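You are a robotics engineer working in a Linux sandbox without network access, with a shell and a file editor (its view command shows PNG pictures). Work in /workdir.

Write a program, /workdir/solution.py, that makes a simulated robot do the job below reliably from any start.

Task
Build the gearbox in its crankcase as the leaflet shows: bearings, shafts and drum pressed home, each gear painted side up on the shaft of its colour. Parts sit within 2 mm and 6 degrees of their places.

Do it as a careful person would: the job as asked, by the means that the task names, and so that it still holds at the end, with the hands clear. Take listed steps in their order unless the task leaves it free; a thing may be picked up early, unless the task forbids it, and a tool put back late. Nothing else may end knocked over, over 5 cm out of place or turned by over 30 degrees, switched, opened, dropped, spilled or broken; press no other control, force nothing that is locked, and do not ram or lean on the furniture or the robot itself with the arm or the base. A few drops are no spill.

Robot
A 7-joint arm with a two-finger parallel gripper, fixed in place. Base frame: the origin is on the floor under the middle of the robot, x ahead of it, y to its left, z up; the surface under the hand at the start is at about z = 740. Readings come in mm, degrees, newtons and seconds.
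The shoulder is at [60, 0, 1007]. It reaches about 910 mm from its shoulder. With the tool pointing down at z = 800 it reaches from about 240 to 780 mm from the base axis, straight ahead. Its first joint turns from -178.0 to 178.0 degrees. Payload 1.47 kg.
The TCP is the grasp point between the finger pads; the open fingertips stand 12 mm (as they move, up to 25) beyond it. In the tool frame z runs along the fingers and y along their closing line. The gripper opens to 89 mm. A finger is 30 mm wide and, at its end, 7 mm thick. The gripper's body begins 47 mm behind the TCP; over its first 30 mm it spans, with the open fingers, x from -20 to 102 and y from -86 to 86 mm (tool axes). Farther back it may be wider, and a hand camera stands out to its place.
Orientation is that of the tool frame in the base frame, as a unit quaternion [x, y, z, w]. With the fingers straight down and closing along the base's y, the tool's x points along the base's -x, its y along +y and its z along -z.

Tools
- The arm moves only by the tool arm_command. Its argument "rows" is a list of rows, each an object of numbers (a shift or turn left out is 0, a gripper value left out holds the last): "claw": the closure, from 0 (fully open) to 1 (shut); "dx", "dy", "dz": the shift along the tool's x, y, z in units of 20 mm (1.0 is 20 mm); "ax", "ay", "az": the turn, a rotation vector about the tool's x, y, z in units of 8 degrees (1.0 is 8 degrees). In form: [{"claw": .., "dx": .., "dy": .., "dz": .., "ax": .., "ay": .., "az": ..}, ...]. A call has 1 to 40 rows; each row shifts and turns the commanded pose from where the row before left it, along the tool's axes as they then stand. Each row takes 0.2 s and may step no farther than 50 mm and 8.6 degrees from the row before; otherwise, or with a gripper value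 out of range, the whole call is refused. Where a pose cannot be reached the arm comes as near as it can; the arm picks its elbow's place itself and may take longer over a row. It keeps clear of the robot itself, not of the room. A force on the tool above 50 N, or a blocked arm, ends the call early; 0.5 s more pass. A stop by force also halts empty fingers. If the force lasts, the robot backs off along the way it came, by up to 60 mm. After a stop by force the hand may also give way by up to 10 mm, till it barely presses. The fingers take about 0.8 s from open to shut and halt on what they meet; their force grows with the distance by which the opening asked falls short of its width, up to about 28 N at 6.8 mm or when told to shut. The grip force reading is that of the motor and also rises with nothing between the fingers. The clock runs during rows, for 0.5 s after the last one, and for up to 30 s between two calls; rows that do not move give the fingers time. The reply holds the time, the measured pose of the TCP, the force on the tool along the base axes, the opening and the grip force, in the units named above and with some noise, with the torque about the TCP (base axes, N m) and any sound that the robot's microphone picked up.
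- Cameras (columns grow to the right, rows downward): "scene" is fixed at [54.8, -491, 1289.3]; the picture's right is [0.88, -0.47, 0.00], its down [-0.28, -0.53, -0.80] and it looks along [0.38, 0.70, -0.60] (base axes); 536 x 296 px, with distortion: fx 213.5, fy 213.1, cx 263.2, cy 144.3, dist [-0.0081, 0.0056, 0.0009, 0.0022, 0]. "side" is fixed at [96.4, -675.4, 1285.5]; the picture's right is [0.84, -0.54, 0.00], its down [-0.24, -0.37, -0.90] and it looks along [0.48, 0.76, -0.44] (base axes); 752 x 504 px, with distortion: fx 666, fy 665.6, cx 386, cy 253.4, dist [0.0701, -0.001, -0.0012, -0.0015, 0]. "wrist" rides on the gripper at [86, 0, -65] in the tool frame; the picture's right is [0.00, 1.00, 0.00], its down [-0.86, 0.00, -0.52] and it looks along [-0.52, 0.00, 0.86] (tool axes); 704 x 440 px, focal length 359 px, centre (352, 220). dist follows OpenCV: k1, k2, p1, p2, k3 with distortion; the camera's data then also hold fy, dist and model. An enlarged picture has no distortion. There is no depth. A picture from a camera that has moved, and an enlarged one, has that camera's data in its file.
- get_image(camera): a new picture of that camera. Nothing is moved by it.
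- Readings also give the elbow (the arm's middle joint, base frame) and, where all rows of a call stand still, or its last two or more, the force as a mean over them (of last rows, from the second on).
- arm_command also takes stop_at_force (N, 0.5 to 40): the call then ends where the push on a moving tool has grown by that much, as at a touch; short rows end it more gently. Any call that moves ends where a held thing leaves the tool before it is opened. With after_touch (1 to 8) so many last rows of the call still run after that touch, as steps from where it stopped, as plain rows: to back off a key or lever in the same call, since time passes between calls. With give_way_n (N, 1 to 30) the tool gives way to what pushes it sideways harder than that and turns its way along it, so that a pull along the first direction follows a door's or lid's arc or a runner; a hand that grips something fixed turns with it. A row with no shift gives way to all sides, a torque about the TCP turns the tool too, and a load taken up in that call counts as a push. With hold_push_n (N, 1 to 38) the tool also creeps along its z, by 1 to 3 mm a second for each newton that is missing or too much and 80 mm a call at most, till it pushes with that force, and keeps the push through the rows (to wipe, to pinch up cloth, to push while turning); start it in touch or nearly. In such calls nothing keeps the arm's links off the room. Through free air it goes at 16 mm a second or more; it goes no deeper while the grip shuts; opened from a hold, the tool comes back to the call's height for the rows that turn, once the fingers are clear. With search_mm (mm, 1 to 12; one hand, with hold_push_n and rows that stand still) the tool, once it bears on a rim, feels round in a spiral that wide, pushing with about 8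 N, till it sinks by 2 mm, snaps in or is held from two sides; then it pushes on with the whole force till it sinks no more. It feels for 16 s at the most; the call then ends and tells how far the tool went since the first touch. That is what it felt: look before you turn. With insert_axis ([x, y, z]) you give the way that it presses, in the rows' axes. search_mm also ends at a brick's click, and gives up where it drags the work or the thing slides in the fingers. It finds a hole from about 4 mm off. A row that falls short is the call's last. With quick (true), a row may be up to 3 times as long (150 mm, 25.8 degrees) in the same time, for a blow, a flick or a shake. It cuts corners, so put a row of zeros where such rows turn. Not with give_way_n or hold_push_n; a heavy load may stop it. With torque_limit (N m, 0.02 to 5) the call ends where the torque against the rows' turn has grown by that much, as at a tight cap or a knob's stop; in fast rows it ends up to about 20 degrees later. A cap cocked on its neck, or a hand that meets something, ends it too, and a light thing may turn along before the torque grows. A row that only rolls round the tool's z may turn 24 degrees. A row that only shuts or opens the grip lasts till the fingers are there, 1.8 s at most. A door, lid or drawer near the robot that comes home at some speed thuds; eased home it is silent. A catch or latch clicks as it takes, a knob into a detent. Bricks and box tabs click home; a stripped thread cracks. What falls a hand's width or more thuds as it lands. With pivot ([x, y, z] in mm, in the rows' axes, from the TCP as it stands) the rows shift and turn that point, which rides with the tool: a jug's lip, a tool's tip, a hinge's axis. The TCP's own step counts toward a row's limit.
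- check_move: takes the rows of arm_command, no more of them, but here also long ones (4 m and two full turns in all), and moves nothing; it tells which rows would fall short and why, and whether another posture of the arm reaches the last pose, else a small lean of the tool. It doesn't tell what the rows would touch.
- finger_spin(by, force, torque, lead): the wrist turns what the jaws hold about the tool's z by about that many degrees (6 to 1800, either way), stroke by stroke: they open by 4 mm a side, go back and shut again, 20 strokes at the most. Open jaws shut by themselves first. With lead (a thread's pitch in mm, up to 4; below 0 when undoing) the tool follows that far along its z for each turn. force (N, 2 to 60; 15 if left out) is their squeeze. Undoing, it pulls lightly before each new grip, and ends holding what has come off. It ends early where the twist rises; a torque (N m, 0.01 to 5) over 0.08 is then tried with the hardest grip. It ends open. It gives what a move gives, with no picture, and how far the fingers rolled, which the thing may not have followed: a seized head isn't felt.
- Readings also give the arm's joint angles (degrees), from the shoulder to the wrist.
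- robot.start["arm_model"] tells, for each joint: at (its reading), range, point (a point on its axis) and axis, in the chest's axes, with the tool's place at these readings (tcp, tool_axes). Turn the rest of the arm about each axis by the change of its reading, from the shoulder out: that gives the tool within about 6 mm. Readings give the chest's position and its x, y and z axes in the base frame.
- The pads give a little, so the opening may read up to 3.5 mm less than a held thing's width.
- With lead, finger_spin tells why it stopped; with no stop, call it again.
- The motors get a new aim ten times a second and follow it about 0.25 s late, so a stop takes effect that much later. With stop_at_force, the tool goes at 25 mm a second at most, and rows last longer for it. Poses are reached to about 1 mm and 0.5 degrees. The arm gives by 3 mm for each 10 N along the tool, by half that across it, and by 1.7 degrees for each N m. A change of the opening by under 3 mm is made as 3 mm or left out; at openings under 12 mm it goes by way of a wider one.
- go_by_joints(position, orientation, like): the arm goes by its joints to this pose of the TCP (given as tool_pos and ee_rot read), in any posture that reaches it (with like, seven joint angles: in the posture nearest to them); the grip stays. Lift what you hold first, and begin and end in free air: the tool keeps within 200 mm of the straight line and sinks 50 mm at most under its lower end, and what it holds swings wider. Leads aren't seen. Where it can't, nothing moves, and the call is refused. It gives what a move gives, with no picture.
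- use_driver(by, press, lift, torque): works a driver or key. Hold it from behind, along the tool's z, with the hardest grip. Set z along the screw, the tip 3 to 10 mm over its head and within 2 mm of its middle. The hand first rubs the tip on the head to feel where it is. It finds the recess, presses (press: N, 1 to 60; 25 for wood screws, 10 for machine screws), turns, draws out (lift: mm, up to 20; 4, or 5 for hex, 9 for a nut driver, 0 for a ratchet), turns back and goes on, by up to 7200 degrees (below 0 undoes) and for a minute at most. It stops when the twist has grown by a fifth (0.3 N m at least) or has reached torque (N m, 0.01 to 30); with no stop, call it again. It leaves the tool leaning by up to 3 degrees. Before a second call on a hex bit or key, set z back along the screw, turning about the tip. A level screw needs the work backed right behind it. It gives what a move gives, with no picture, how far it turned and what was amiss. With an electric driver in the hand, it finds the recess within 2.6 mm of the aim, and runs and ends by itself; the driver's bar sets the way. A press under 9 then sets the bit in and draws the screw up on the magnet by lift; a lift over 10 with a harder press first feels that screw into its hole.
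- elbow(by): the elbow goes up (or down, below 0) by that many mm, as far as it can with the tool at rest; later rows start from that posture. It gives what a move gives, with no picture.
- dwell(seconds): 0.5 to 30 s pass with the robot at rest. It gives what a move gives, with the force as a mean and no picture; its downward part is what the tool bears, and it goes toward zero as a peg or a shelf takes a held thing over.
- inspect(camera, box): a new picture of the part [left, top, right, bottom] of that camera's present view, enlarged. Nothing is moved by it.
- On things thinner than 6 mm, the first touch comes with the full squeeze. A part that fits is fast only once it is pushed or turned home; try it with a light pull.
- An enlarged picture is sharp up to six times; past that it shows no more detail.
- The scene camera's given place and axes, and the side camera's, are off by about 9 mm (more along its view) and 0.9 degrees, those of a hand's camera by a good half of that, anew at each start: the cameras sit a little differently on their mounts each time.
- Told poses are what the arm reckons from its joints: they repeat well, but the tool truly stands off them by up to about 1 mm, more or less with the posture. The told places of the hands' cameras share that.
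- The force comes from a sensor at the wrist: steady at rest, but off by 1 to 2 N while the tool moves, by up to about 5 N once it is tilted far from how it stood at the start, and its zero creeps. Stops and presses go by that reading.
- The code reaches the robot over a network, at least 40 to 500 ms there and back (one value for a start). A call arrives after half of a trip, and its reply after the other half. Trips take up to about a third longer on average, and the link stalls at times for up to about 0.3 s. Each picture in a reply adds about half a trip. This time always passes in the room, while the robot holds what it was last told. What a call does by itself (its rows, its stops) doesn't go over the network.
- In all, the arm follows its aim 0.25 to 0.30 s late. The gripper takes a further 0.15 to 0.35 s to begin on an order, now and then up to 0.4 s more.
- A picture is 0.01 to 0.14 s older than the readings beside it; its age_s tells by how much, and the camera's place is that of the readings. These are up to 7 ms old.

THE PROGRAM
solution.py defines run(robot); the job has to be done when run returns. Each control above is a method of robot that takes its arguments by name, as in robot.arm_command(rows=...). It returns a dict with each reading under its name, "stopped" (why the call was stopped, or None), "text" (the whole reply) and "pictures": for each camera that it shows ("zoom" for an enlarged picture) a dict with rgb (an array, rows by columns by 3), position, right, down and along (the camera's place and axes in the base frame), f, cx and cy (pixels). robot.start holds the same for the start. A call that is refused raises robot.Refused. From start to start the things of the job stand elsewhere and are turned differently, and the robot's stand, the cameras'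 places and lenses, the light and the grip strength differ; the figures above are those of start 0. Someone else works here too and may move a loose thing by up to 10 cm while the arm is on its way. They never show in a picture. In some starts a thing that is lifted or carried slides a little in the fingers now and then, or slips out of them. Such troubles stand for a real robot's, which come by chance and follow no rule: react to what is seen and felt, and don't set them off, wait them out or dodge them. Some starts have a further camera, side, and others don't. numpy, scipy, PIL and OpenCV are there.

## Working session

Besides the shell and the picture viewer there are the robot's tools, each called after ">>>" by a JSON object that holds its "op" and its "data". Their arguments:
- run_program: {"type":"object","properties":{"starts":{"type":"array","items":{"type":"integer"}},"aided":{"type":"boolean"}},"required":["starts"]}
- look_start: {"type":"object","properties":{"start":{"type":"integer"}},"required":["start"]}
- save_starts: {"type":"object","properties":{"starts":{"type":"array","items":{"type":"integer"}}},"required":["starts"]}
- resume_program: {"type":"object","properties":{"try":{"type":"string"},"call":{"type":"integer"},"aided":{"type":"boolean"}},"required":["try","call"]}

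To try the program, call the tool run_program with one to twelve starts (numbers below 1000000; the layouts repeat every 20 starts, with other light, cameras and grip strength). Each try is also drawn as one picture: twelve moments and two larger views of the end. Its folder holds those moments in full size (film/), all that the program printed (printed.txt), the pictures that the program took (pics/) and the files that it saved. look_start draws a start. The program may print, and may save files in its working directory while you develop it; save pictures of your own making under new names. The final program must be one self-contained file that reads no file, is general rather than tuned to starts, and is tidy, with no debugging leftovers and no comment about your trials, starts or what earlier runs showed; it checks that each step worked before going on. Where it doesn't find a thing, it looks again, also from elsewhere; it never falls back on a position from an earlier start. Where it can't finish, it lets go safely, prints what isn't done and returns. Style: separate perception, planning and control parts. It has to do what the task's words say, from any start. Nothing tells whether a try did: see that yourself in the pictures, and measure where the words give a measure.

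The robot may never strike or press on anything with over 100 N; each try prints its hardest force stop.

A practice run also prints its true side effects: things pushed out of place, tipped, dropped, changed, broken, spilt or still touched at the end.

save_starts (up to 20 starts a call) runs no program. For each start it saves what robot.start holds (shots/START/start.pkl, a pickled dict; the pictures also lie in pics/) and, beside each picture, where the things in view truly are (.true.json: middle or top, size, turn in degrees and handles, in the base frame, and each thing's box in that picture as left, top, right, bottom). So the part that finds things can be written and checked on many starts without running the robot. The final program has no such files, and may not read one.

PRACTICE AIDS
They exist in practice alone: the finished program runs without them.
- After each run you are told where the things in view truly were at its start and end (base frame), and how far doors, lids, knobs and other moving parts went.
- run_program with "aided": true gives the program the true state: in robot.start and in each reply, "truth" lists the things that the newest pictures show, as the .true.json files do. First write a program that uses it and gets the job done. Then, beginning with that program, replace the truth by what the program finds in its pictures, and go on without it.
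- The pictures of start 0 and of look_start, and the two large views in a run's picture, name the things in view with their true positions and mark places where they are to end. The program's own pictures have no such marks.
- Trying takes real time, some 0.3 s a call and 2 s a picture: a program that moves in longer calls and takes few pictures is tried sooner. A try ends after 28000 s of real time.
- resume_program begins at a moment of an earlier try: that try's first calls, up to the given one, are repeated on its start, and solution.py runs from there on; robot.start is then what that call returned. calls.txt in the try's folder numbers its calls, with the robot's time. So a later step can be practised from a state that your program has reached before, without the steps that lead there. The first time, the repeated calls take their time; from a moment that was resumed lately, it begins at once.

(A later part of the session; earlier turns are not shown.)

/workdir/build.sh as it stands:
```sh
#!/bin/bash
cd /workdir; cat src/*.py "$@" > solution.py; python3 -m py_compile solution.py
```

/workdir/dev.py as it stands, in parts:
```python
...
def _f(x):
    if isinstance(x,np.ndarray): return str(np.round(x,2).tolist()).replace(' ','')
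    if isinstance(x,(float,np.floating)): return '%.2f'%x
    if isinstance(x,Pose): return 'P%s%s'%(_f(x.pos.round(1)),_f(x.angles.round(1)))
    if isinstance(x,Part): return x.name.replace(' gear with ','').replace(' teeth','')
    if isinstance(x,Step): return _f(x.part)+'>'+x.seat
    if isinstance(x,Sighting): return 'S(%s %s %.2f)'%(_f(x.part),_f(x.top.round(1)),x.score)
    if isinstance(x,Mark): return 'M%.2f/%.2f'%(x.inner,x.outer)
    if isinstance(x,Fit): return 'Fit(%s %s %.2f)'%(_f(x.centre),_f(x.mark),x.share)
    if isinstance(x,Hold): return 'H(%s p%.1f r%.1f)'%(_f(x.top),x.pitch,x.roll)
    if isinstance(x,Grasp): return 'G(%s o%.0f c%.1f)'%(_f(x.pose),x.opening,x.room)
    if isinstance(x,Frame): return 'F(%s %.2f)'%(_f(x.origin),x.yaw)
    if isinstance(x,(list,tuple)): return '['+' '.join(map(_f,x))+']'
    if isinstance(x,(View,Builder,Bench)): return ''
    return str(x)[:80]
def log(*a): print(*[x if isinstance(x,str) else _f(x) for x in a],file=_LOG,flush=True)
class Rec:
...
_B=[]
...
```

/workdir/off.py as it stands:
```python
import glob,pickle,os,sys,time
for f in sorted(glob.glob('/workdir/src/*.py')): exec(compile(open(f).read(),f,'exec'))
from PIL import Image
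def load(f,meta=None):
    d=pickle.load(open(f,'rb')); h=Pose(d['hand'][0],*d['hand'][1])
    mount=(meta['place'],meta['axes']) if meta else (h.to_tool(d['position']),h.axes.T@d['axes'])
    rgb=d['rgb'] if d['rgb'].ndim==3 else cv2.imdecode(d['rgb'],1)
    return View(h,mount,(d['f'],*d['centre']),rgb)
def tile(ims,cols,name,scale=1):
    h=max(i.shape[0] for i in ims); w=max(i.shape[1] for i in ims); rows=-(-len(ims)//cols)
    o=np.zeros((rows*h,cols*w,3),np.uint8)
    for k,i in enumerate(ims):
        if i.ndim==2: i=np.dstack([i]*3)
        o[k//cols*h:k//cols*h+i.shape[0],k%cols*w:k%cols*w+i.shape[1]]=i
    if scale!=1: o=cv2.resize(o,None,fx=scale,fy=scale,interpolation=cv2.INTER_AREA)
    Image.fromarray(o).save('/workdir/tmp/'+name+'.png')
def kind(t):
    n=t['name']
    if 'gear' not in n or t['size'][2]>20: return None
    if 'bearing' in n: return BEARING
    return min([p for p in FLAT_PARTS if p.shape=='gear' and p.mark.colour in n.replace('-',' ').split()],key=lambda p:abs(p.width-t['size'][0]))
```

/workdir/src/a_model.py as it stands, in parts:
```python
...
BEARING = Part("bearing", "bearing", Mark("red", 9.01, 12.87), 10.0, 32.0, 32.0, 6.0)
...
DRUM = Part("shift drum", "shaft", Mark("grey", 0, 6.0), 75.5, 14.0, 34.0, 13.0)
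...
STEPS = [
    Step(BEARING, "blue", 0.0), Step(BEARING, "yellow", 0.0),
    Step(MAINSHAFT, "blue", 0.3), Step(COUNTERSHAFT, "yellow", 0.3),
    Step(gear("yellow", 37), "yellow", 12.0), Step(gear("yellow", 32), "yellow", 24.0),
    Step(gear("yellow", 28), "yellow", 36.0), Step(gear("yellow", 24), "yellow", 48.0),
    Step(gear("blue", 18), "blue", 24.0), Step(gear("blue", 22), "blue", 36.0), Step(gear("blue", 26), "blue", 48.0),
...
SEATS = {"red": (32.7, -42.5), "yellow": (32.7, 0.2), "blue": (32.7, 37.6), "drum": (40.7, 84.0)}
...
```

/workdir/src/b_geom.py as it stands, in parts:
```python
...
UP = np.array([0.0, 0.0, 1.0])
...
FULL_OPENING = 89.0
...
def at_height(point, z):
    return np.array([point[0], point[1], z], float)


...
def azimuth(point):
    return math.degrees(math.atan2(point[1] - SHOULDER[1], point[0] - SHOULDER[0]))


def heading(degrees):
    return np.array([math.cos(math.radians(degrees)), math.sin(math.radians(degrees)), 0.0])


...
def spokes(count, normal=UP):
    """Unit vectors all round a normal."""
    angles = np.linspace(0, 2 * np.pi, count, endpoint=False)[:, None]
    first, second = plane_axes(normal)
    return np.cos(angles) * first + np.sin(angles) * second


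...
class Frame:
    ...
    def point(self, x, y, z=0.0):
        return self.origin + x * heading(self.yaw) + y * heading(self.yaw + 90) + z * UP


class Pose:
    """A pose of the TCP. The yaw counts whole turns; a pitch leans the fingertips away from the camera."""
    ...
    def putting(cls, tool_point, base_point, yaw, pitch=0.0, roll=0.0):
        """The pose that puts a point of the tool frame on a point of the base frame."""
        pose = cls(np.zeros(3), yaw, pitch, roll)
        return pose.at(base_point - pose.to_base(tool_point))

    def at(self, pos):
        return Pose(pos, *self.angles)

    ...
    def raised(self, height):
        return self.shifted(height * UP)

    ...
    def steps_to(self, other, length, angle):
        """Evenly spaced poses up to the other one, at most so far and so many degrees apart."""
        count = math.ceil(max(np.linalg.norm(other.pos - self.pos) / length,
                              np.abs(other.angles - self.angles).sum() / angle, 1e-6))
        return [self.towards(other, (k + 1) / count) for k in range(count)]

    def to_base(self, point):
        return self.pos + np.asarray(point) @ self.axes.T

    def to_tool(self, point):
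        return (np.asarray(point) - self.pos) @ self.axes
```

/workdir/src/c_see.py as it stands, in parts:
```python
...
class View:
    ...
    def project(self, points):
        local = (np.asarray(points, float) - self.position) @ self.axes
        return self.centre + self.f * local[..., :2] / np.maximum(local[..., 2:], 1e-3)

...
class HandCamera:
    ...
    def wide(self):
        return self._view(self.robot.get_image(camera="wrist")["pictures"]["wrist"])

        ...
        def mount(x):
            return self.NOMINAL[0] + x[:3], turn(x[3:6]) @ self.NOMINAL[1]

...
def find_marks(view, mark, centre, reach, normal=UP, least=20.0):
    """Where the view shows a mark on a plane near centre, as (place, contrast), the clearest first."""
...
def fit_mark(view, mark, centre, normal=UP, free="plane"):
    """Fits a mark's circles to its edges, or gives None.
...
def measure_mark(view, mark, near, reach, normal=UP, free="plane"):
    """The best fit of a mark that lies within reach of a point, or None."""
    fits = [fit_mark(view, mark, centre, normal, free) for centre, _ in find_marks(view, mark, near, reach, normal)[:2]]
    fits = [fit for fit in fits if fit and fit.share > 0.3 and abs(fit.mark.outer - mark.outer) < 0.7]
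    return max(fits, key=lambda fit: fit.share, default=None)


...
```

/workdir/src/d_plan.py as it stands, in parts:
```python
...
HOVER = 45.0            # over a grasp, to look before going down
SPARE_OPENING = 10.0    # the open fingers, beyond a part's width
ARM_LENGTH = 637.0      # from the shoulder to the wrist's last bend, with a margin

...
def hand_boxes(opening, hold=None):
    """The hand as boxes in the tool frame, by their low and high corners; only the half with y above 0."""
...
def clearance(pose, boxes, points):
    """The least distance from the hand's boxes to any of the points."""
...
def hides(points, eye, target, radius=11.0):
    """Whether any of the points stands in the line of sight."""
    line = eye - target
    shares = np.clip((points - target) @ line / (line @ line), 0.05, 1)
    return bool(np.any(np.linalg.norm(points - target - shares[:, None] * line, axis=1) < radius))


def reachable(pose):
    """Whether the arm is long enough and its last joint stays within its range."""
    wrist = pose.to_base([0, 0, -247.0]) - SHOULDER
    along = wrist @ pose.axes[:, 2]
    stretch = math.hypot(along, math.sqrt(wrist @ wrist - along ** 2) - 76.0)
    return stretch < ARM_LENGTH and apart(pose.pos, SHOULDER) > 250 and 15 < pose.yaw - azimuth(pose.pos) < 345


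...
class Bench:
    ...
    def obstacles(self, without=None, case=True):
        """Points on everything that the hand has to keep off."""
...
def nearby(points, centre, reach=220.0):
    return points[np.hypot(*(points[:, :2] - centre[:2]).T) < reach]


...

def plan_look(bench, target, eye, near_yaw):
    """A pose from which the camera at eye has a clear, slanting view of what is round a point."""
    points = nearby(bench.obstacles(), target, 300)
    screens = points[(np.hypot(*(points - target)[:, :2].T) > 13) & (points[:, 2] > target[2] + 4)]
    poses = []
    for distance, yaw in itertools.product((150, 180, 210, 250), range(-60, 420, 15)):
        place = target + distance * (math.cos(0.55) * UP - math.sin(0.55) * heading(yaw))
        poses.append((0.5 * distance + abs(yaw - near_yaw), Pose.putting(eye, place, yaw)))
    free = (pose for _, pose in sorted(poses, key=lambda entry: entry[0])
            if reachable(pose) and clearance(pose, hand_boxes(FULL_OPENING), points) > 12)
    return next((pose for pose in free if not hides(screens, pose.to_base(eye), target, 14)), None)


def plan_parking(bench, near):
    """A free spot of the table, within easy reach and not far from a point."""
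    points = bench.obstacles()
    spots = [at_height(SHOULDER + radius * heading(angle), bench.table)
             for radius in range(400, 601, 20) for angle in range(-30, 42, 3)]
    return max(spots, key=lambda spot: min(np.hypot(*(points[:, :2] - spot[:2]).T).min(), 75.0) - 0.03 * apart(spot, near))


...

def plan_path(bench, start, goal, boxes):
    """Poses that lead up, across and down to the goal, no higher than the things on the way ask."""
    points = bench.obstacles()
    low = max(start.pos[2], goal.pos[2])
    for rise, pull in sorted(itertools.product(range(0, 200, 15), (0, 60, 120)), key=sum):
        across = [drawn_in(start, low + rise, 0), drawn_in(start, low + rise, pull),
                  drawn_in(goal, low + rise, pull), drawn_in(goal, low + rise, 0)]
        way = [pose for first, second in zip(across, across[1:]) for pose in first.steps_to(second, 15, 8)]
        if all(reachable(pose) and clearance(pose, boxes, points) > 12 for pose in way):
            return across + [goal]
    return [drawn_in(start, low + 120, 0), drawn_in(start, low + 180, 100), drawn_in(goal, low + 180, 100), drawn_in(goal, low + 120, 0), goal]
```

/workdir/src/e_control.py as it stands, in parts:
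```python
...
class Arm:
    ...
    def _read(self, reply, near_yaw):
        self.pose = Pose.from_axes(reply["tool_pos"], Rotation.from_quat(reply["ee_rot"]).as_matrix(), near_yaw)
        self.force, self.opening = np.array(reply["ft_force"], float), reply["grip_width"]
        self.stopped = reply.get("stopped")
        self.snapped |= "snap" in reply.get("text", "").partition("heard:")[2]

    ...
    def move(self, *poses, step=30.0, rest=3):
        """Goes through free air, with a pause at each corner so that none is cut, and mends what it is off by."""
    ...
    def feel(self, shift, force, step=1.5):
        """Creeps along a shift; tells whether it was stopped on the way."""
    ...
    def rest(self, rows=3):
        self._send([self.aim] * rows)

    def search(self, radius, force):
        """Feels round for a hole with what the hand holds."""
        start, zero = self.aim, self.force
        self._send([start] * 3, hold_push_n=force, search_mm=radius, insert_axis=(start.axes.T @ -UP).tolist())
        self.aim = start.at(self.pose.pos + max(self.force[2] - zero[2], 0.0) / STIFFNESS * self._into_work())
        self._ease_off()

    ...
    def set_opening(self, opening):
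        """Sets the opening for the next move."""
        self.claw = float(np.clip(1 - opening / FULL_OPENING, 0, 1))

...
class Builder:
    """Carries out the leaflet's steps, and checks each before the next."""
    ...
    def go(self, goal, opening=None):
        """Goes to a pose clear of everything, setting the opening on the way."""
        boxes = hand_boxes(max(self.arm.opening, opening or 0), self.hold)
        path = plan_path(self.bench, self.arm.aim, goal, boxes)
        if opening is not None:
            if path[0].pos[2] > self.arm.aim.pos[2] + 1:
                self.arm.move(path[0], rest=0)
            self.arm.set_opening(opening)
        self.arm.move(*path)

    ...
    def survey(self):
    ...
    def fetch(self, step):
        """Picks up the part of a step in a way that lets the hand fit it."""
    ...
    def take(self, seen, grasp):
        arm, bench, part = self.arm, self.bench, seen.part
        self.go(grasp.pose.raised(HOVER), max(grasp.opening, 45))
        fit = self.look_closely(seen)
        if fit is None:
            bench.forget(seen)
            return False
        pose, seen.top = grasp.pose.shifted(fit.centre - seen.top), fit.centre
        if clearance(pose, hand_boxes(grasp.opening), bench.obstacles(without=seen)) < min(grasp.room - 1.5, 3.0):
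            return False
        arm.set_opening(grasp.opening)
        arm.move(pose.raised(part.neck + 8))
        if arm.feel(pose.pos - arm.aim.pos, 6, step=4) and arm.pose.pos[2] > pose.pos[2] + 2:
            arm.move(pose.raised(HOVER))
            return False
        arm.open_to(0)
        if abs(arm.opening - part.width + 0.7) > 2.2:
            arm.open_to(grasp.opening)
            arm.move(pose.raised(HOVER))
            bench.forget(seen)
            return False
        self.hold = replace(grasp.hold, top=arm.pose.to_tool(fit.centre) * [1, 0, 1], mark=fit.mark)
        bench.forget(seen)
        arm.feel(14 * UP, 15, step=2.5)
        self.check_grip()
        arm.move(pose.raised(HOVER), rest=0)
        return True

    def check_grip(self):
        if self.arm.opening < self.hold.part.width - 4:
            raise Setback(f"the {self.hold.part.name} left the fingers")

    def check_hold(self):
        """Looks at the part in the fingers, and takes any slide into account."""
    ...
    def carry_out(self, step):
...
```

```bash
cd /workdir && for f in runs/010_*/log.txt runs/011_start48/log.txt runs/012_start52/log.txt runs/012_start62/log.txt; do python3 - $f <<'P'
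import re,sys
L=open(sys.argv[1]).read().split('\n'); cur=None; pend=None; g=None
for l in L:
    if l.startswith('> carry_out'): cur=l.split()[2].split('>')[0]
    if l.startswith('> take '): g=re.search(r'S\(.*?\)',l)[0]
    if l.startswith('  #') and 'left the tool' in l: pend=re.search(r'P\[.*?\]',l)[0]+' from '+g
    if l.startswith('< take_stock') and pend: print(sys.argv[1][5:16],cur,pend,re.findall(r'S\(%s [^)]*\)'%cur,l)); pend=None
P
done; ls runs/012_start59/*.pkl | tail -20 | head -8; python3 - <<'P'
exec(open('off.py').read())
ims=[]
for d,c in(('runs/012_start59',[617,-114,746]),('runs/012_start53',[605,-42,802])):
    fs=sorted(glob.glob(d+'/v*.pkl'))[-18:]; n=0
    for f in fs:
        v=load(f); p=v.project(np.array(c,float))
        if 70<p[0]<634 and 60<p[1]<300 and n<4:
            x,y=map(int,p); ims.append(cv2.resize(v.rgb[y-55:y+55,x-65:x+65],None,fx=2,fy=2)); n+=1
tile(ims,4,'a')
P
```

```text
010_start43 yellow24 P[566.2,423.6,812.0] from S(yellow24 [566.8,423.9,752.1] 0.96) ['S(yellow24 [570.9,422.5,752.1] 0.99)']
011_start48 blue26 P[677.0,-144.5,811.5] from S(blue26 [676.5,-146.2,752.7] 1.03) ['S(blue26 [674.2,-143.4,752.7] 1.09)']
011_start48 red20 P[608.9,-169.2,904.8] from S(red20 [592.2,-267.9,752.7] 0.87) ['S(red20 [606.7,-217.0,752.7] 0.98)']
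012_start52 yellow32 P[488.3,174.8,890.7] from S(yellow32 [488.9,174.7,752.5] 1.10) ['S(yellow32 [482.0,173.5,752.5] 1.07)']
012_start62 yellow37 P[767.1,352.5,813.0] from S(yellow37 [766.4,351.4,752.0] 1.08) ['S(yellow37 [768.3,352.1,752.0] 1.10)']
012_start62 yellow32 P[462.7,118.0,921.5] from S(yellow32 [459.3,119.5,752.0] 1.05) ['S(yellow32 [445.3,119.8,752.0] 1.07)']
012_start62 yellow28 P[666.2,212.1,779.4] from S(yellow28 [666.4,210.8,752.0] 1.11) ['S(yellow28 [667.1,211.7,752.0] 1.11)']
runs/012_start59/v052_look_closely.pkl
runs/012_start59/v053_look_closely.pkl
runs/012_start59/v054_locate.pkl
runs/012_start59/v055_locate.pkl
runs/012_start59/v056_locate.pkl
runs/012_start59/v057_locate.pkl
runs/012_start59/v058_locate.pkl
runs/012_start59/v059_locate.pkl
```

View /workdir/tmp/a.png

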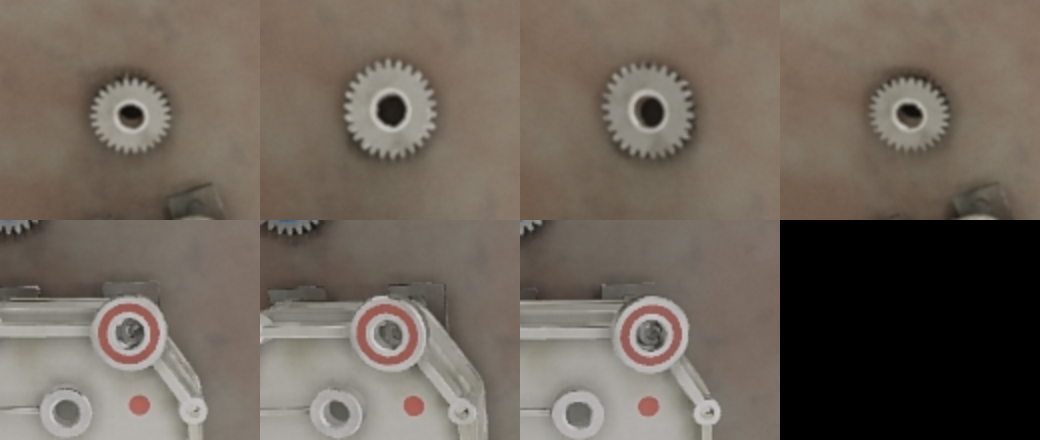

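```bash
cd /workdir && python3 - <<'P'
exec(open('off.py').read())
ims=[]
for s in (56,55,57,58,60,61):
    fs=sorted(glob.glob('runs/012_start%d/v*check_hold.pkl'%s)); f=fs[-1]
    v=load(f); d=pickle.load(open(f,'rb')); top=v.hand.to_base(d['hold'][0]); ax=v.hand.axes@Pose(np.zeros(3),0,d['hold'][1]).to_tool(UP)
    im=v.rgb.copy()
    for p in v.project(top+6*spokes(24,ax)): cv2.circle(im,tuple(map(int,p)),1,(255,0,0),-1)
    print(s,[(np.round(c-top,1),round(float(k))) for c,k in find_marks(v,DRUM.mark,top,9,ax,least=5)][:3], (lambda f:f and (np.round(f.centre-top,1),f.share))(fit_mark(v,DRUM.mark,top,ax,'place')))
    ims.append(im[20:420,130:574])
tile(ims,3,'a',0.7)
P
```

```text
56 [(array([ 1.6,  0.4, -0. ]), 60)] (array([ 0.1, -0.2,  0.1]), 0.9027777777777778)
55 [(array([0.8, 0. , 0. ]), 71)] (array([ 0. , -0.3,  0.2]), 0.9027777777777778)
57 [(array([1.2, 0.8, 0. ]), 68)] (array([ 0.2,  1. , -0.4]), 0.9027777777777778)
58 [(array([1.2, 0. , 0. ]), 60)] (array([ 0.3,  0.7, -1.1]), 0.9027777777777778)
60 [(array([0.4, 0. , 0. ]), 55)] (array([ 0.3,  0.4, -0.5]), 0.8888888888888888)
61 [(array([-0.4, -0.4,  0. ]), 78)] (array([-0.4, -0.6,  0.4]), 0.9027777777777778)
```

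View /workdir/tmp/a.png

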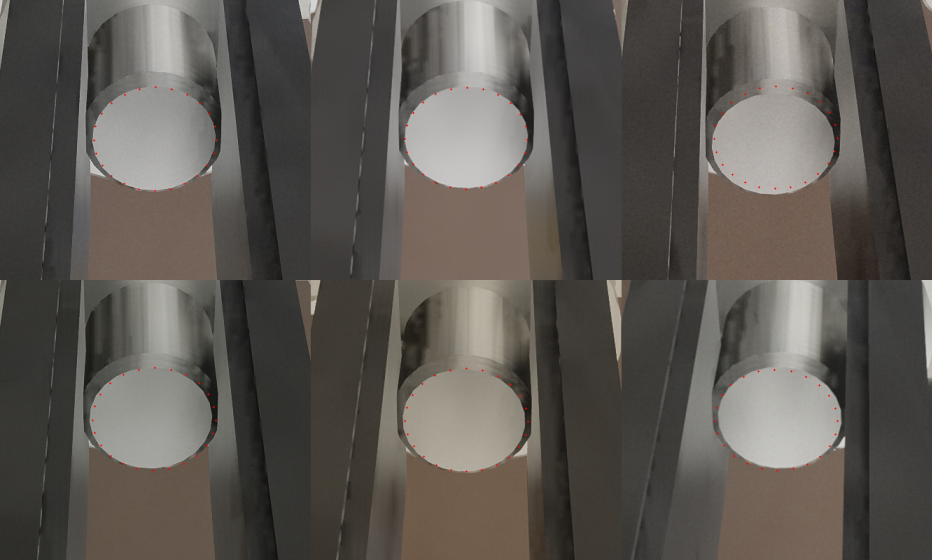

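```bash
cd /workdir && python3 - <<'P'
p='src/c_see.py'; s=open(p).read()
s=s.replace('''    fits = [fit_mark(view, mark, centre, normal, free) for centre, _ in find_marks(view, mark, near, reach, normal)[:2]]
''','''    peaks = [centre for centre, _ in find_marks(view, mark, near, reach, normal)[:2]]
    starts = peaks + [centre + 1.3 * spoke for centre in peaks[:1] for spoke in spokes(4, normal)]
    fits = [fit_mark(view, mark, centre, normal, free) for centre in starts]
''')
open(p,'w').write(s)
p='src/d_plan.py'; s=open(p).read()
s=s.replace('''def plan_look(bench, target, eye, near_yaw):''','''def plan_look(bench, target, eye, near_yaw, nearest=150):''')
s=s.replace('''itertools.product((150, 180, 210, 250), range(-60, 420, 15))''','''itertools.product(nearest + np.array([0, 30, 60, 100]), range(-60, 420, 15))''')
s=s.replace('''def plan_path(bench''','''def plan_carry(bench, start, goal, boxes):
    """A path on which a held part is lifted no higher until something in its way asks for it."""
    points = bench.obstacles()
    way = start.steps_to(goal.at(at_height(goal.pos, start.pos[2])), 12, 8)
    low = list(itertools.takewhile(lambda pose: reachable(pose) and clearance(pose, boxes, points) > 12, way))[:-2]
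    return low[-1:] + plan_path(bench, low[-1] if low else start, goal, boxes)


def plan_path(bench''')
s=s.replace('''SPARE_OPENING = 10.0 ''','''LIFT = 27.0             # of a part that has been taken: enough to pass over a gear
SPARE_OPENING = 10.0 ''')
open(p,'w').write(s)
p='src/e_control.py'; s=open(p).read()
s=s.replace('''        path = plan_path(self.bench, self.arm.aim, goal, boxes)
''','''        path = (plan_carry if self.hold else plan_path)(self.bench, self.arm.aim, goal, boxes)
''')
s=s.replace('''        arm.feel(14 * UP, 15, step=2.5)
        self.check_grip()
        arm.move(pose.raised(HOVER), rest=0)
''','''        arm.feel(LIFT * UP, 15, step=4)
        self.check_grip()
''')
open(p,'w').write(s)
P
cat > drop.py <<'P'


# ---- drop samples (aided)
def run(robot):
    rec=Rec(robot); b=Builder(rec); _B.append(b)
    try: drops(b,rec)
    except Exception: log(_tb.format_exc()); print(_tb.format_exc()[-600:])
def drops(b,rec):
    b.survey(); arm,bench=b.arm,b.bench
    rng=np.random.default_rng(int(abs(bench.loose[5].top[0])*100)); mode=rng.random()<0.5; n=0
    for k,step in enumerate(STEPS):
        if mode and k<4: b.carry_out(step); continue
        if not mode and step.part.shape=='gear': continue
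        try:
            b.fetch(step)
        except (Setback,Unfinished) as e: log('skip',str(e)); b.hold=None; arm.aim=arm.pose; continue
        part=step.part
        seat=bench.case.point(*SEATS[step.seat],{'bearing':16,'shaft':20,'gear':100}[part.shape]+part.height)
        path=plan_carry(bench,arm.aim,b.hold.pose(seat,bench.case.yaw+90),hand_boxes(arm.opening,b.hold))
        rows=[p for s,e in zip([arm.aim]+path,path) if np.linalg.norm(e.pos-s.pos)>0.1 for p in s.steps_to(e,30,8)+[e]]
        j=int(len(rows)*(rng.uniform(0.0,0.9) if part.shape=='shaft' else rng.uniform(0.45,0.9)))
        out=[]
        for i,(s,e) in enumerate(zip([arm.aim]+rows,rows[:j+3])):
            sh=s.to_tool(e.pos)/20; sp=Rotation.from_matrix(s.axes.T@e.axes).as_rotvec(degrees=True)/8
            out.append(dict(zip(("claw","dx","dy","dz","ax","ay","az"),map(float,(1.0 if i<j else 1-min(part.girth+25,89)/89,*sh,*sp)))))
        arm._read(rec.arm_command(rows=out),rows[min(j+2,len(rows)-1)].yaw); arm.aim=arm.pose; b.hold=None; arm.set_opening(89); arm.rest(8)
        here=at_height(rows[min(j+2,len(rows)-1)].pos,bench.table+20); arm.move(arm.aim.raised(40))
        n+=1; first=len(_VIEWS)+1; truth={}
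        for a in (45,135,225,315):
            pose=plan_look(bench,here,b.camera.mount[0],azimuth(here)+a,230)
            if pose is None: continue
            b.go(pose,89); _CTX.append('drop%d'%n); b.camera.wide(); _CTX.pop()
            for t in rec.last.get('truth',[]): truth[(t['name'],tuple(t['centre']))]=t
        _pk.dump(dict(part=part.name,here=here,at=rows[min(j,len(rows)-1)].pos,truth=list(truth.values()),case=(bench.case.origin,bench.case.yaw),rack=(bench.rack.origin,bench.rack.yaw),
            loose=[(s.part.name,s.top) for s in bench.loose],fitted=[(STEPS.index(k),s.top) for k,s in bench.fitted.items()]),open('drop%d.meta'%n,'wb'))
P
./build.sh dev.py drop.py
```

```text
(no output)
```

>>> {"op": "run_program", "data": {"starts": [41,42,43,44,45,46,47], "aided": true}}

```text
start 41: the program ran to its end; ended at 447 s after 220 calls; force stops 0; side effects: none; picture: runs/013_start41/film.png
truly, at the start (base frame, mm): biggest yellow-ringed gear middle [690.0, 370.0, 746.0], turned -70.0 degrees; big yellow-ringed gear middle [538.0, 172.0, 746.0], turned -69.0 degrees; small yellow-ringed gear middle [681.0, 265.0, 746.0], turned -81.0 degrees; smallest yellow-ringed gear middle [571.0, 387.0, 746.0], turned -97.0 degrees; small blue-ringed gear middle [636.0, -168.0, 746.0], turned -77.0 degrees; medium blue-ringed gear middle [528.0, 327.0, 746.0], turned -110.0 degrees; big blue-ringed gear middle [656.0, -99.0, 746.0], turned -108.0 degrees; red-ringed gear middle [526.0, -192.0, 746.0], turned -105.0 degrees; gearbox bearing middle [526.0, -116.0, 745.0], turned -59.0 degrees; gearbox bearing middle [605.0, -233.0, 745.0], turned -97.0 degrees; mainshaft middle [740.0, -140.0, 793.0], turned -90.0 degrees; countershaft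 middle [740.0, -190.0, 787.0], turned -90.0 degrees; kick-start spindle middle [740.0, -240.0, 778.0], turned -90.0 degrees; shift drum middle [740.0, -295.0, 782.0], turned -90.0 degrees
truly, at the end (base frame, mm): 
ing
    pose, short = plan_release(bench, step, hold, yaw)
                  ~~~~~~~~~~~~^^^^^^^^^^^^^^^^^^^^^^^^
  File "solution.py", line 670, in plan_release
    home = hold.pose(bench.home(step), yaw)
                     ~~~~~~~~~~^^^^^^
  File "solution.py", line 619, in home
    return at_height(self.shaft_top(step.seat), top[2]) if step.part.shape == "gear" else top
                     ~~~~~~~~~~~~~~^^^^^^^^^^^
  File "solution.py", line 622, in shaft_top
    return next(seen.top for step, seen in self.fitted.items() if step.seat == seat and step.part.shape == "shaft")
StopIteration

start 42: the program ran to its end; ended at 233 s after 109 calls; force stops 0; side effects: none; picture: runs/013_start42/film.png
truly, at the start (base frame, mm): biggest yellow-ringed gear middle [768.0, 351.0, 746.0], turned -85.0 degrees; big yellow-ringed gear middle [459.0, 119.0, 746.0], turned -63.0 degrees; small yellow-ringed gear middle [667.0, 211.0, 746.0], turned -90.0 degrees; smallest yellow-ringed gear middle [530.0, 287.0, 746.0], turned -100.0 degrees; small blue-ringed gear middle [582.0, -134.0, 746.0], turned -84.0 degrees; medium blue-ringed gear middle [666.0, 293.0, 746.0], turned -74.0 degrees; big blue-ringed gear middle [657.0, -102.0, 746.0], turned -93.0 degrees; red-ringed gear middle [546.0, -282.0, 746.0], turned -73.0 degrees; gearbox bearing middle [518.0, -147.0, 745.0], turned -111.0 degrees; gearbox bearing middle [478.0, -80.0, 745.0], turned -62.0 degrees; mainshaft middle [740.0, -140.0, 793.0], turned -90.0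 degrees; countershaft middle [740.0, -190.0, 787.0], turned -90.0 degrees; kick-start spindle middle [740.0, -240.0, 778.0], turned -90.0 degrees; shift drum middle [740.0, -295.0, 782.0], turned -90.0 degrees
truly, at the end (base frame, mm): biggest yellow-ringed gear middle [768.0, 351.0, 746.0], turned -85.0 degrees; big yellow-ringed gear middle [459.0, 119.0, 746.0], turned -63.0 degrees; small yellow-ringed gear middle [667.0, 211.0, 746.0], turned -90.0 degrees; smallest yellow-ringed gear middle [530.0, 287.0, 746.0], turned -100.0 degrees; small blue-ringed gear middle [582.0, -134.0, 746.0], turned -84.0 degrees; medium blue-ringed gear middle [666.0, 293.0, 746.0], turned -74.0 degrees; big blue-ringed gear middle [657.0, -102.0, 746.0], turned -93.0 degrees; red-ringed gear middle [546.0, -282.0, 746.0], turned -73.0 degrees; gearbox bearing middle [601.0, 23.0, 790.0], turned -117.0 degrees; gearbox bearing middle [635.0, 37.0, 791.0], turned -34.0 degrees; mainshaft middle [771.0, -83.0, 748.0], turned 13.0 degrees; countershaft middle [606.0, 6.0, 804.0], turned -119.0 degrees; kick-start spindle middle [717.0, -30.0, 748.0], turned -75.0 degrees; shift drum middle [677.0, -260.0, 757.0], turned -117.0 degrees; leaflet middle [874.0, -43.0, 873.0], turned -89.0 degrees

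start 43: the program ran to its end; ended at 261 s after 119 calls; force stops 0; side effects: none; picture: runs/013_start43/film.png
truly, at the start (base frame, mm): biggest yellow-ringed gear middle [816.0, 198.0, 746.0], turned -86.0 degrees; big yellow-ringed gear middle [562.0, 241.0, 746.0], turned -124.0 degrees; small yellow-ringed gear middle [707.0, 258.0, 746.0], turned -70.0 degrees; smallest yellow-ringed gear middle [567.0, 424.0, 746.0], turned -100.0 degrees; small blue-ringed gear middle [645.0, -181.0, 746.0], turned -97.0 degrees; medium blue-ringed gear middle [496.0, 323.0, 746.0], turned -86.0 degrees; big blue-ringed gear middle [670.0, -129.0, 746.0], turned -88.0 degrees; red-ringed gear middle [667.0, -316.0, 746.0], turned -108.0 degrees; gearbox bearing middle [590.0, -121.0, 745.0], turned -65.0 degrees; gearbox bearing middle [527.0, -70.0, 745.0], turned -119.0 degrees; mainshaft middle [740.0, -140.0, 793.0], turned -90.0 degrees; countershaft middle [740.0, -190.0, 787.0], turned -90.0 degrees; kick-start spindle middle [740.0, -240.0, 778.0], turned -90.0 degrees; shift drum middle [740.0, -295.0, 782.0], turned -90.0 degrees
truly, at the end (base frame, mm): biggest yellow-ringed gear middle [816.0, 198.0, 746.0], turned -86.0 degrees; big yellow-ringed gear middle [562.0, 241.0, 746.0], turned -124.0 degrees; small yellow-ringed gear middle [707.0, 258.0, 746.0], turned -70.0 degrees; smallest yellow-ringed gear middle [567.0, 424.0, 746.0], turned -100.0 degrees; small blue-ringed gear middle [645.0, -181.0, 746.0], turned -97.0 degrees; medium blue-ringed gear middle [496.0, 323.0, 746.0], turned -86.0 degrees; big blue-ringed gear middle [670.0, -129.0, 746.0], turned -88.0 degrees; red-ringed gear middle [667.0, -316.0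, 746.0], turned -108.0 degrees; gearbox bearing middle [612.0, -20.0, 790.0], turned -75.0 degrees; gearbox bearing middle [593.0, 23.0, 796.0], turned -96.0 degrees; mainshaft middle [631.0, 79.0, 834.0], turned -90.0 degrees; countershaft middle [704.0, -88.0, 749.0], turned 175.0 degrees; kick-start spindle middle [601.0, 0.0, 799.0], turned -57.0 degrees; shift drum middle [665.0, 91.0, 804.0], turned 157.0 degrees; leaflet middle [984.0, 1.0, 873.0], turned -83.0 degrees

start 44: the program ran to its end; ended at 425 s after 214 calls; force stops 0; side effects: gbx c4 was dropped, not set down; gbx m4 was dropped, not set down; gbx c2 was dropped, not set down; gbx c1 was dropped, not set down; picture: runs/013_start44/film.png
truly, at the start (base frame, mm): biggest yellow-ringed gear middle [702.0, 347.0, 746.0], turned -76.0 degrees; big yellow-ringed gear middle [498.0, 120.0, 746.0], turned -108.0 degrees; small yellow-ringed gear middle [618.0, 223.0, 746.0], turned -105.0 degrees; smallest yellow-ringed gear middle [567.0, 437.0, 746.0], turned -91.0 degrees; small blue-ringed gear middle [626.0, -158.0, 746.0], turned -81.0 degrees; medium blue-ringed gear middle [540.0, 197.0, 746.0], turned -81.0 degrees; big blue-ringed gear middle [532.0, -69.0, 746.0], turned -113.0 degrees; red-ringed gear middle [661.0, -318.0, 746.0], turned -109.0 degrees; gearbox bearing middle [682.0, -106.0, 745.0], turned -118.0 degrees; gearbox bearing middle [584.0, -211.0, 745.0], turned -87.0 degrees; mainshaft middle [740.0, -140.0, 793.0], turned -90.0 degrees; countershaft middle [740.0, -190.0, 787.0], turned -90.0 degrees; kick-start spindle middle [740.0, -240.0, 778.0], turned -90.0 degrees; shift drum middle [740.0, -295.0, 782.0], turned -90.0 degrees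; leaflet middle [896.0, 98.0, 873.0], turned -95.0 degrees
truly, at the end (base frame, mm): 
ing
    pose, short = plan_release(bench, step, hold, yaw)
                  ~~~~~~~~~~~~^^^^^^^^^^^^^^^^^^^^^^^^
  File "solution.py", line 670, in plan_release
    home = hold.pose(bench.home(step), yaw)
                     ~~~~~~~~~~^^^^^^
  File "solution.py", line 619, in home
    return at_height(self.shaft_top(step.seat), top[2]) if step.part.shape == "gear" else top
                     ~~~~~~~~~~~~~~^^^^^^^^^^^
  File "solution.py", line 622, in shaft_top
    return next(seen.top for step, seen in self.fitted.items() if step.seat == seat and step.part.shape == "shaft")
StopIteration

start 45: the program ran to its end; ended at 471 s after 218 calls; force stops 0; side effects: gbx m2 on the floor; picture: runs/013_start45/film.png
truly, at the start (base frame, mm): biggest yellow-ringed gear middle [682.0, 309.0, 746.0], turned -108.0 degrees; big yellow-ringed gear middle [513.0, 129.0, 746.0], turned -99.0 degrees; small yellow-ringed gear middle [740.0, 204.0, 746.0], turned -78.0 degrees; smallest yellow-ringed gear middle [659.0, 389.0, 746.0], turned -121.0 degrees; small blue-ringed gear middle [787.0, -91.0, 746.0], turned -54.0 degrees; medium blue-ringed gear middle [520.0, 298.0, 746.0], turned -115.0 degrees; big blue-ringed gear middle [672.0, -108.0, 746.0], turned -102.0 degrees; red-ringed gear middle [558.0, -269.0, 746.0], turned -99.0 degrees; gearbox bearing middle [463.0, -49.0, 745.0], turned -90.0 degrees; gearbox bearing middle [515.0, -93.0, 745.0], turned -77.0 degrees; mainshaft middle [740.0, -140.0, 793.0], turned -90.0 degrees; countershaft middle [740.0, -190.0, 787.0], turned -90.0 degrees; kick-start spindle middle [740.0, -240.0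, 778.0], turned -90.0 degrees; shift drum middle [740.0, -295.0, 782.0], turned -90.0 degrees
truly, at the end (base frame, mm): biggest yellow-ringed gear middle [649.0, 24.0, 812.0], turned 146.0 degrees; big yellow-ringed gear middle [605.0, 55.0, 797.0], turned -126.0 degrees; small yellow-ringed gear middle [755.0, 215.0, 746.0], turned -71.0 degrees; smallest yellow-ringed gear middle [635.0, 37.0, 844.0], turned -119.0 degrees; small blue-ringed gear middle [471.0, 6702.0, 13.0], turned 93.0 degrees; medium blue-ringed gear middle [616.0, 107.0, 791.0], turned -115.0 degrees; big blue-ringed gear middle [635.0, 75.0, 815.0], turned -128.0 degrees; red-ringed gear middle [558.0, -269.0, 746.0], turned -99.0 degrees; gearbox bearing middle [635.0, 75.0, 790.0], turned -90.0 degrees; gearbox bearing middle [635.0, 37.0, 790.0], turned -61.0 degrees; mainshaft middle [635.0, 75.0, 834.0], turned -90.0 degrees; countershaft middle [635.0, 37.0, 828.0], turned -138.0 degrees; kick-start spindle middle [678.0, -100.0, 774.0], turned -118.0 degrees; shift drum middle [740.0, -295.0, 782.0], turned -90.0 degrees; leaflet middle [968.0, 40.0, 873.0], turned -97.0 degrees
ing
    pose, short = plan_release(bench, step, hold, yaw)
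                  ~~~~~~~~~~~~^^^^^^^^^^^^^^^^^^^^^^^^
  File "solution.py", line 670, in plan_release
    home = hold.pose(bench.home(step), yaw)
                     ~~~~~~~~~~^^^^^^
  File "solution.py", line 619, in home
    return at_height(self.shaft_top(step.seat), top[2]) if step.part.shape == "gear" else top
                     ~~~~~~~~~~~~~~^^^^^^^^^^^
  File "solution.py", line 622, in shaft_top
    return next(seen.top for step, seen in self.fitted.items() if step.seat == seat and step.part.shape == "shaft")
StopIteration

start 46: the program ran to its end; ended at 480 s after 247 calls; force stops 0; side effects: none; picture: runs/013_start46/film.png
truly, at the start (base frame, mm): biggest yellow-ringed gear middle [679.0, 343.0, 746.0], turned -74.0 degrees; big yellow-ringed gear middle [547.0, 187.0, 746.0], turned -115.0 degrees; small yellow-ringed gear middle [675.0, 259.0, 746.0], turned -122.0 degrees; smallest yellow-ringed gear middle [557.0, 422.0, 746.0], turned -104.0 degrees; small blue-ringed gear middle [606.0, -209.0, 746.0], turned -95.0 degrees; medium blue-ringed gear middle [536.0, 336.0, 746.0], turned -74.0 degrees; big blue-ringed gear middle [659.0, -149.0, 746.0], turned -78.0 degrees; red-ringed gear middle [499.0, -286.0, 746.0], turned -64.0 degrees; gearbox bearing middle [584.0, -121.0, 745.0], turned -130.0 degrees; gearbox bearing middle [496.0, -120.0, 745.0], turned -56.0 degrees; mainshaft middle [740.0, -140.0, 793.0], turned -90.0 degrees; countershaft middle [740.0, -190.0, 787.0], turned -90.0 degrees; kick-start spindle middle [740.0, -240.0, 778.0], turned -90.0 degrees; shift drum middle [740.0, -295.0, 782.0], turned -90.0 degrees
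truly, at the end (base frame, mm): 
ing
    pose, short = plan_release(bench, step, hold, yaw)
                  ~~~~~~~~~~~~^^^^^^^^^^^^^^^^^^^^^^^^
  File "solution.py", line 670, in plan_release
    home = hold.pose(bench.home(step), yaw)
                     ~~~~~~~~~~^^^^^^
  File "solution.py", line 619, in home
    return at_height(self.shaft_top(step.seat), top[2]) if step.part.shape == "gear" else top
                     ~~~~~~~~~~~~~~^^^^^^^^^^^
  File "solution.py", line 622, in shaft_top
    return next(seen.top for step, seen in self.fitted.items() if step.seat == seat and step.part.shape == "shaft")
StopIteration

start 47: the program ran to its end; ended at 384 s after 203 calls; force stops 0; side effects: none; picture: runs/013_start47/film.png
truly, at the start (base frame, mm): biggest yellow-ringed gear middle [672.0, 332.0, 746.0], turned -94.0 degrees; big yellow-ringed gear middle [499.0, 117.0, 746.0], turned -52.0 degrees; small yellow-ringed gear middle [620.0, 251.0, 746.0], turned -86.0 degrees; smallest yellow-ringed gear middle [472.0, 407.0, 746.0], turned -87.0 degrees; small blue-ringed gear middle [560.0, -116.0, 746.0], turned -110.0 degrees; medium blue-ringed gear middle [601.0, 349.0, 746.0], turned -63.0 degrees; big blue-ringed gear middle [666.0, -104.0, 746.0], turned -111.0 degrees; red-ringed gear middle [533.0, -202.0, 746.0], turned -59.0 degrees; gearbox bearing middle [521.0, -51.0, 745.0], turned -119.0 degrees; gearbox bearing middle [607.0, -170.0, 745.0], turned -82.0 degrees; mainshaft middle [740.0, -140.0, 793.0], turned -90.0 degrees; countershaft middle [740.0, -190.0, 787.0], turned -90.0 degrees; kick-start spindle middle [740.0, -240.0, 778.0], turned -90.0 degrees; shift drum middle [740.0, -295.0, 782.0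], turned -90.0 degrees
truly, at the end (base frame, mm): biggest yellow-ringed gear middle [636.0, 93.0, 811.0], turned 42.0 degrees; big yellow-ringed gear middle [538.0, 87.0, 746.0], turned -64.0 degrees; small yellow-ringed gear middle [635.0, 37.0, 803.0], turned -69.0 degrees; smallest yellow-ringed gear middle [596.0, 71.0, 794.0], turned 63.0 degrees; small blue-ringed gear middle [598.0, 6.0, 791.0], turned -99.0 degrees; medium blue-ringed gear middle [635.0, 75.0, 843.0], turned -52.0 degrees; big blue-ringed gear middle [747.0, 82.0, 746.0], turned 38.0 degrees; red-ringed gear middle [533.0, -202.0, 746.0], turned -59.0 degrees; gearbox bearing middle [635.0, 37.0, 790.0], turned -96.0 degrees; gearbox bearing middle [635.0, 75.0, 790.0], turned -81.0 degrees; mainshaft middle [635.0, 75.0, 834.0], turned -90.0 degrees; countershaft middle [635.0, 37.0, 828.0], turned -144.0 degrees; kick-start spindle middle [606.0, -124.0, 748.0], turned -133.0 degrees; shift drum middle [740.0, -295.0, 782.0], turned -90.0 degrees; leaflet middle [885.0, 157.0, 873.0], turned -79.0 degrees
ing
    pose, short = plan_release(bench, step, hold, yaw)
                  ~~~~~~~~~~~~^^^^^^^^^^^^^^^^^^^^^^^^
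  File "solution.py", line 670, in plan_release
    home = hold.pose(bench.home(step), yaw)
                     ~~~~~~~~~~^^^^^^
  File "solution.py", line 619, in home
    return at_height(self.shaft_top(step.seat), top[2]) if step.part.shape == "gear" else top
                     ~~~~~~~~~~~~~~^^^^^^^^^^^
  File "solution.py", line 622, in shaft_top
    return next(seen.top for step, seen in self.fitted.items() if step.seat == seat and step.part.shape == "shaft")
StopIteration
```

```bash
cd /workdir; cat >> off.py <<'P'

PARTS={p.name:p for p in [s.part for s in STEPS]}
def samples(pattern):
    out=[]
    for f in sorted(glob.glob(pattern+'/drop*.meta')):
        d=os.path.dirname(f); n=os.path.basename(f)[:-5]; m=pickle.load(open(f,'rb')); part=PARTS[m['part']]
        prev=os.path.join(d,'drop%d.meta'%(int(n[4:])-1)); old=[tuple(t['centre']) for t in pickle.load(open(prev,'rb'))['truth']] if os.path.exists(prev) else []
        def is_it(t):
            if part.shape=='shaft': return t['name']==part.name
            if part is BEARING: return 'bearing' in t['name'] and all(np.linalg.norm(np.array(t['centre'])[:2]-p[:2])>5 for k,p in m['loose'] if k=='bearing') and tuple(t['centre']) not in old
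            names={37:'biggest yellow',32:'big yellow',28:'small yellow',24:'smallest yellow',18:'small blue',22:'medium blue',26:'big blue',20:'red'}
            return t['name'].startswith(names[part.teeth]+'-')
        ts=[t for t in m['truth'] if is_it(t)]
        m.update(part=part,t=ts[-1] if ts else None,files=sorted(glob.glob(d+'/v*_%s.pkl'%n)),id=d[5:8]+'_'+d.split('start')[1]+'_'+n[4:]); out.append(m)
    return out
P
python3 - <<'P'
exec(open('off.py').read())
S=samples('runs/013_*'); ims=[]
for m in S:
    t=m['t']; print(m['id'],m['part'].name[:22].replace(' gear with',''),np.round(m['at']).astype(int),t and ([int(x) for x in t['centre']],t['tilt']),len(m['files']))
P
```

```text
013_41_1 yellow 37 te [642  93 940] None 0
013_41_2 yellow 32 te [634  36 925] None 0
013_41_3 yellow 28 te [634  37 926] None 0
013_41_4 yellow 24 te [638 197 926] None 0
013_41_5 blue 18 teet [635  -5 928] None 0
013_41_6 blue 22 teet [580 202 928] None 4
013_41_7 blue 26 teet [638  45 926] None 0
013_41_8 kick-start spindle [ 677 -101  889] None 4
013_42_1 bearing [609  27 846] None 0
013_42_2 bearing [635  37 845] None 0
013_42_3 mainshaft [687 -32 916] None 0
013_42_4 countershaft [667 -31 911] None 0
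013_42_5 kick-start spindle [677 -98 890] ([717, -30, 748], 94) 4
013_42_6 shift drum [ 726 -262  911] ([677, -260, 757], 90) 4
013_43_1 bearing [610 -31 846] None 0
013_43_2 bearing [591  25 845] None 0
013_43_3 mainshaft [634  75 915] None 0
013_43_4 countershaft [ 717 -141  863] ([708, -127, 783], 0) 4
013_43_5 kick-start spindle [634  -3 889] None 0
013_43_6 shift drum [660  42 910] None 0
013_44_1 yellow 37 te [635  38 941] None 0
013_44_2 yellow 32 te [544  93 925] None 0
013_44_3 yellow 28 te [630  91 927] None 0
013_44_4 yellow 24 te [602 226 927] None 4
013_44_5 blue 18 teet [635  75 927] None 0
013_44_6 blue 22 teet [583 141 928] None 0
013_44_7 blue 26 teet [601  28 926] None 0
013_44_8 kick-start spindle [656 -51 889] None 0
013_45_1 yellow 37 te [640  64 926] None 0
013_45_2 yellow 32 te [595  67 926] None 0
013_45_3 yellow 28 te [685 129 927] None 0
013_45_4 yellow 24 te [635  36 927] None 0
013_45_5 blue 18 teet [650  58 929] None 0
013_45_6 blue 22 teet [597 148 927] None 0
013_45_7 blue 26 teet [635  74 927] None 0
013_45_8 kick-start spindle [ 677 -102  841] ([678, -100, 774], 0) 4
013_46_1 yellow 37 te [639  64 924] None 0
013_46_2 yellow 32 te [622  63 926] None 0
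013_46_3 yellow 28 te [654 144 926] None 0
013_46_4 yellow 24 te [597 224 927] ([571, 152, 746], 180) 4
013_46_5 blue 18 teet [635  74 926] None 0
013_46_6 blue 22 teet [635  74 927] None 0
013_46_7 blue 26 teet [649 -60 926] None 0
013_46_8 kick-start spindle [ 677 -100  865] None 4
013_47_1 yellow 37 te [644 119 925] None 0
013_47_2 yellow 32 te [544  91 926] None 0
013_47_3 yellow 28 te [634  38 926] None 0
013_47_4 yellow 24 te [601 113 928] None 0
013_47_5 blue 18 teet [604  -1 928] None 0
013_47_6 blue 22 teet [634  76 928] None 0
013_47_7 blue 26 teet [639  50 927] None 0
013_47_8 kick-start spindle [ 687 -122  842] ([606, -124, 748], 94) 4
```

```bash
cd /workdir && python3 - <<'P'
import re
p='src/d_plan.py'; s=open(p).read()
a=s.index('def plan_look('); b=s.index('def plan_parking')
s=s[:a]+'''def look_poses(bench, target, eye, distance, pitch=0):
    """The free poses from which the camera at eye looks at a point from that far."""
    points, slant = nearby(bench.obstacles(), target, 300), math.radians(CAMERA_SLANT + pitch)
    poses = [Pose.putting(eye, target + distance * (math.cos(slant) * UP - math.sin(slant) * heading(yaw)), yaw, pitch)
             for yaw in range(-60, 420, 15)]
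    return [pose for pose in poses if reachable(pose) and clearance(pose, hand_boxes(FULL_OPENING), points) > 12]


def plan_look(bench, target, eye, near_yaw):
    """A pose with a clear, slanting view of what is round a point; failing that, the nearest free one."""
    points = nearby(bench.obstacles(), target, 300)
    screens = points[(np.hypot(*(points - target)[:, :2].T) > 13) & (points[:, 2] > target[2] + 4)]
    return min(((0.5 * distance + abs(pose.yaw - near_yaw) + 1000 * hides(screens, pose.to_base(eye), target, 14), pose)
                for distance in (150, 180, 210, 250) for pose in look_poses(bench, target, eye, distance)),
               key=lambda entry: entry[0], default=(0, None))[1]


def plan_views(bench, target, eye, distance):
    """Four poses that look at a point from sides as far apart as the arm allows."""
    poses = [pose for pitch in (-8, 8, 20) for more in (0, 40) for pose in look_poses(bench, target, eye, distance + more, pitch)]
    places = np.array([pose.to_base(eye) - target for pose in poses]).reshape(-1, 3)
    ranges = np.linalg.norm(places, axis=1)
    worth, gaps, chosen = -0.004 * ranges - 0.012 * np.array([pose.pitch for pose in poses]), np.ones(len(poses)), []
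    for _ in range(min(4, len(poses))):
        best = np.argmax(gaps + worth)
        chosen.append(poses[best])
        gaps = np.minimum(gaps, 2 * np.linalg.norm(places / ranges[:, None] - places[best] / ranges[best], axis=1))
    return sorted(chosen, key=lambda pose: pose.yaw)


'''+s[b:]
s=s.replace("ARM_LENGTH = ","CAMERA_SLANT = 31.0     # of the wrist camera's view against the fingers\nARM_LENGTH = ")
open(p,'w').write(s)
p='drop.py'; s=open(p).read()
a=s.index("        for a in (45"); b=s.index("        _pk.dump")
s=s[:a]+'''        for pose in plan_views(bench,here,b.camera.mount[0],230):
            b.go(pose,89); _CTX.append('drop%d'%n); b.camera.wide(); _CTX.pop()
            for t in rec.last.get('truth',[]): truth[(t['name'],tuple(t['centre']))]=t
        for t in rec.get_image(camera='scene').get('truth',[]): truth[(t['name'],tuple(t['centre']))]=t
'''+s[b:]
s=s.replace("mode=rng.random()<0.5","mode=rng.random()<0.35")
s=s.replace("        if not mode and step.part.shape=='gear': continue","        if step.part.shape=='gear' and (not mode or step.seat=='red'): continue")
s=s.replace("rng.uniform(0.0,0.9) if part.shape=='shaft' else rng.uniform(0.45,0.9)","rng.uniform(0.0,0.65) if part.shape=='shaft' else rng.uniform(0.3,0.65)")
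s=s.replace("print(_tb.format_exc()[-600:])","print(_tb.format_exc()[-200:])")
open(p,'w').write(s)
P
./build.sh dev.py drop.py
```

```text
(no output)
```

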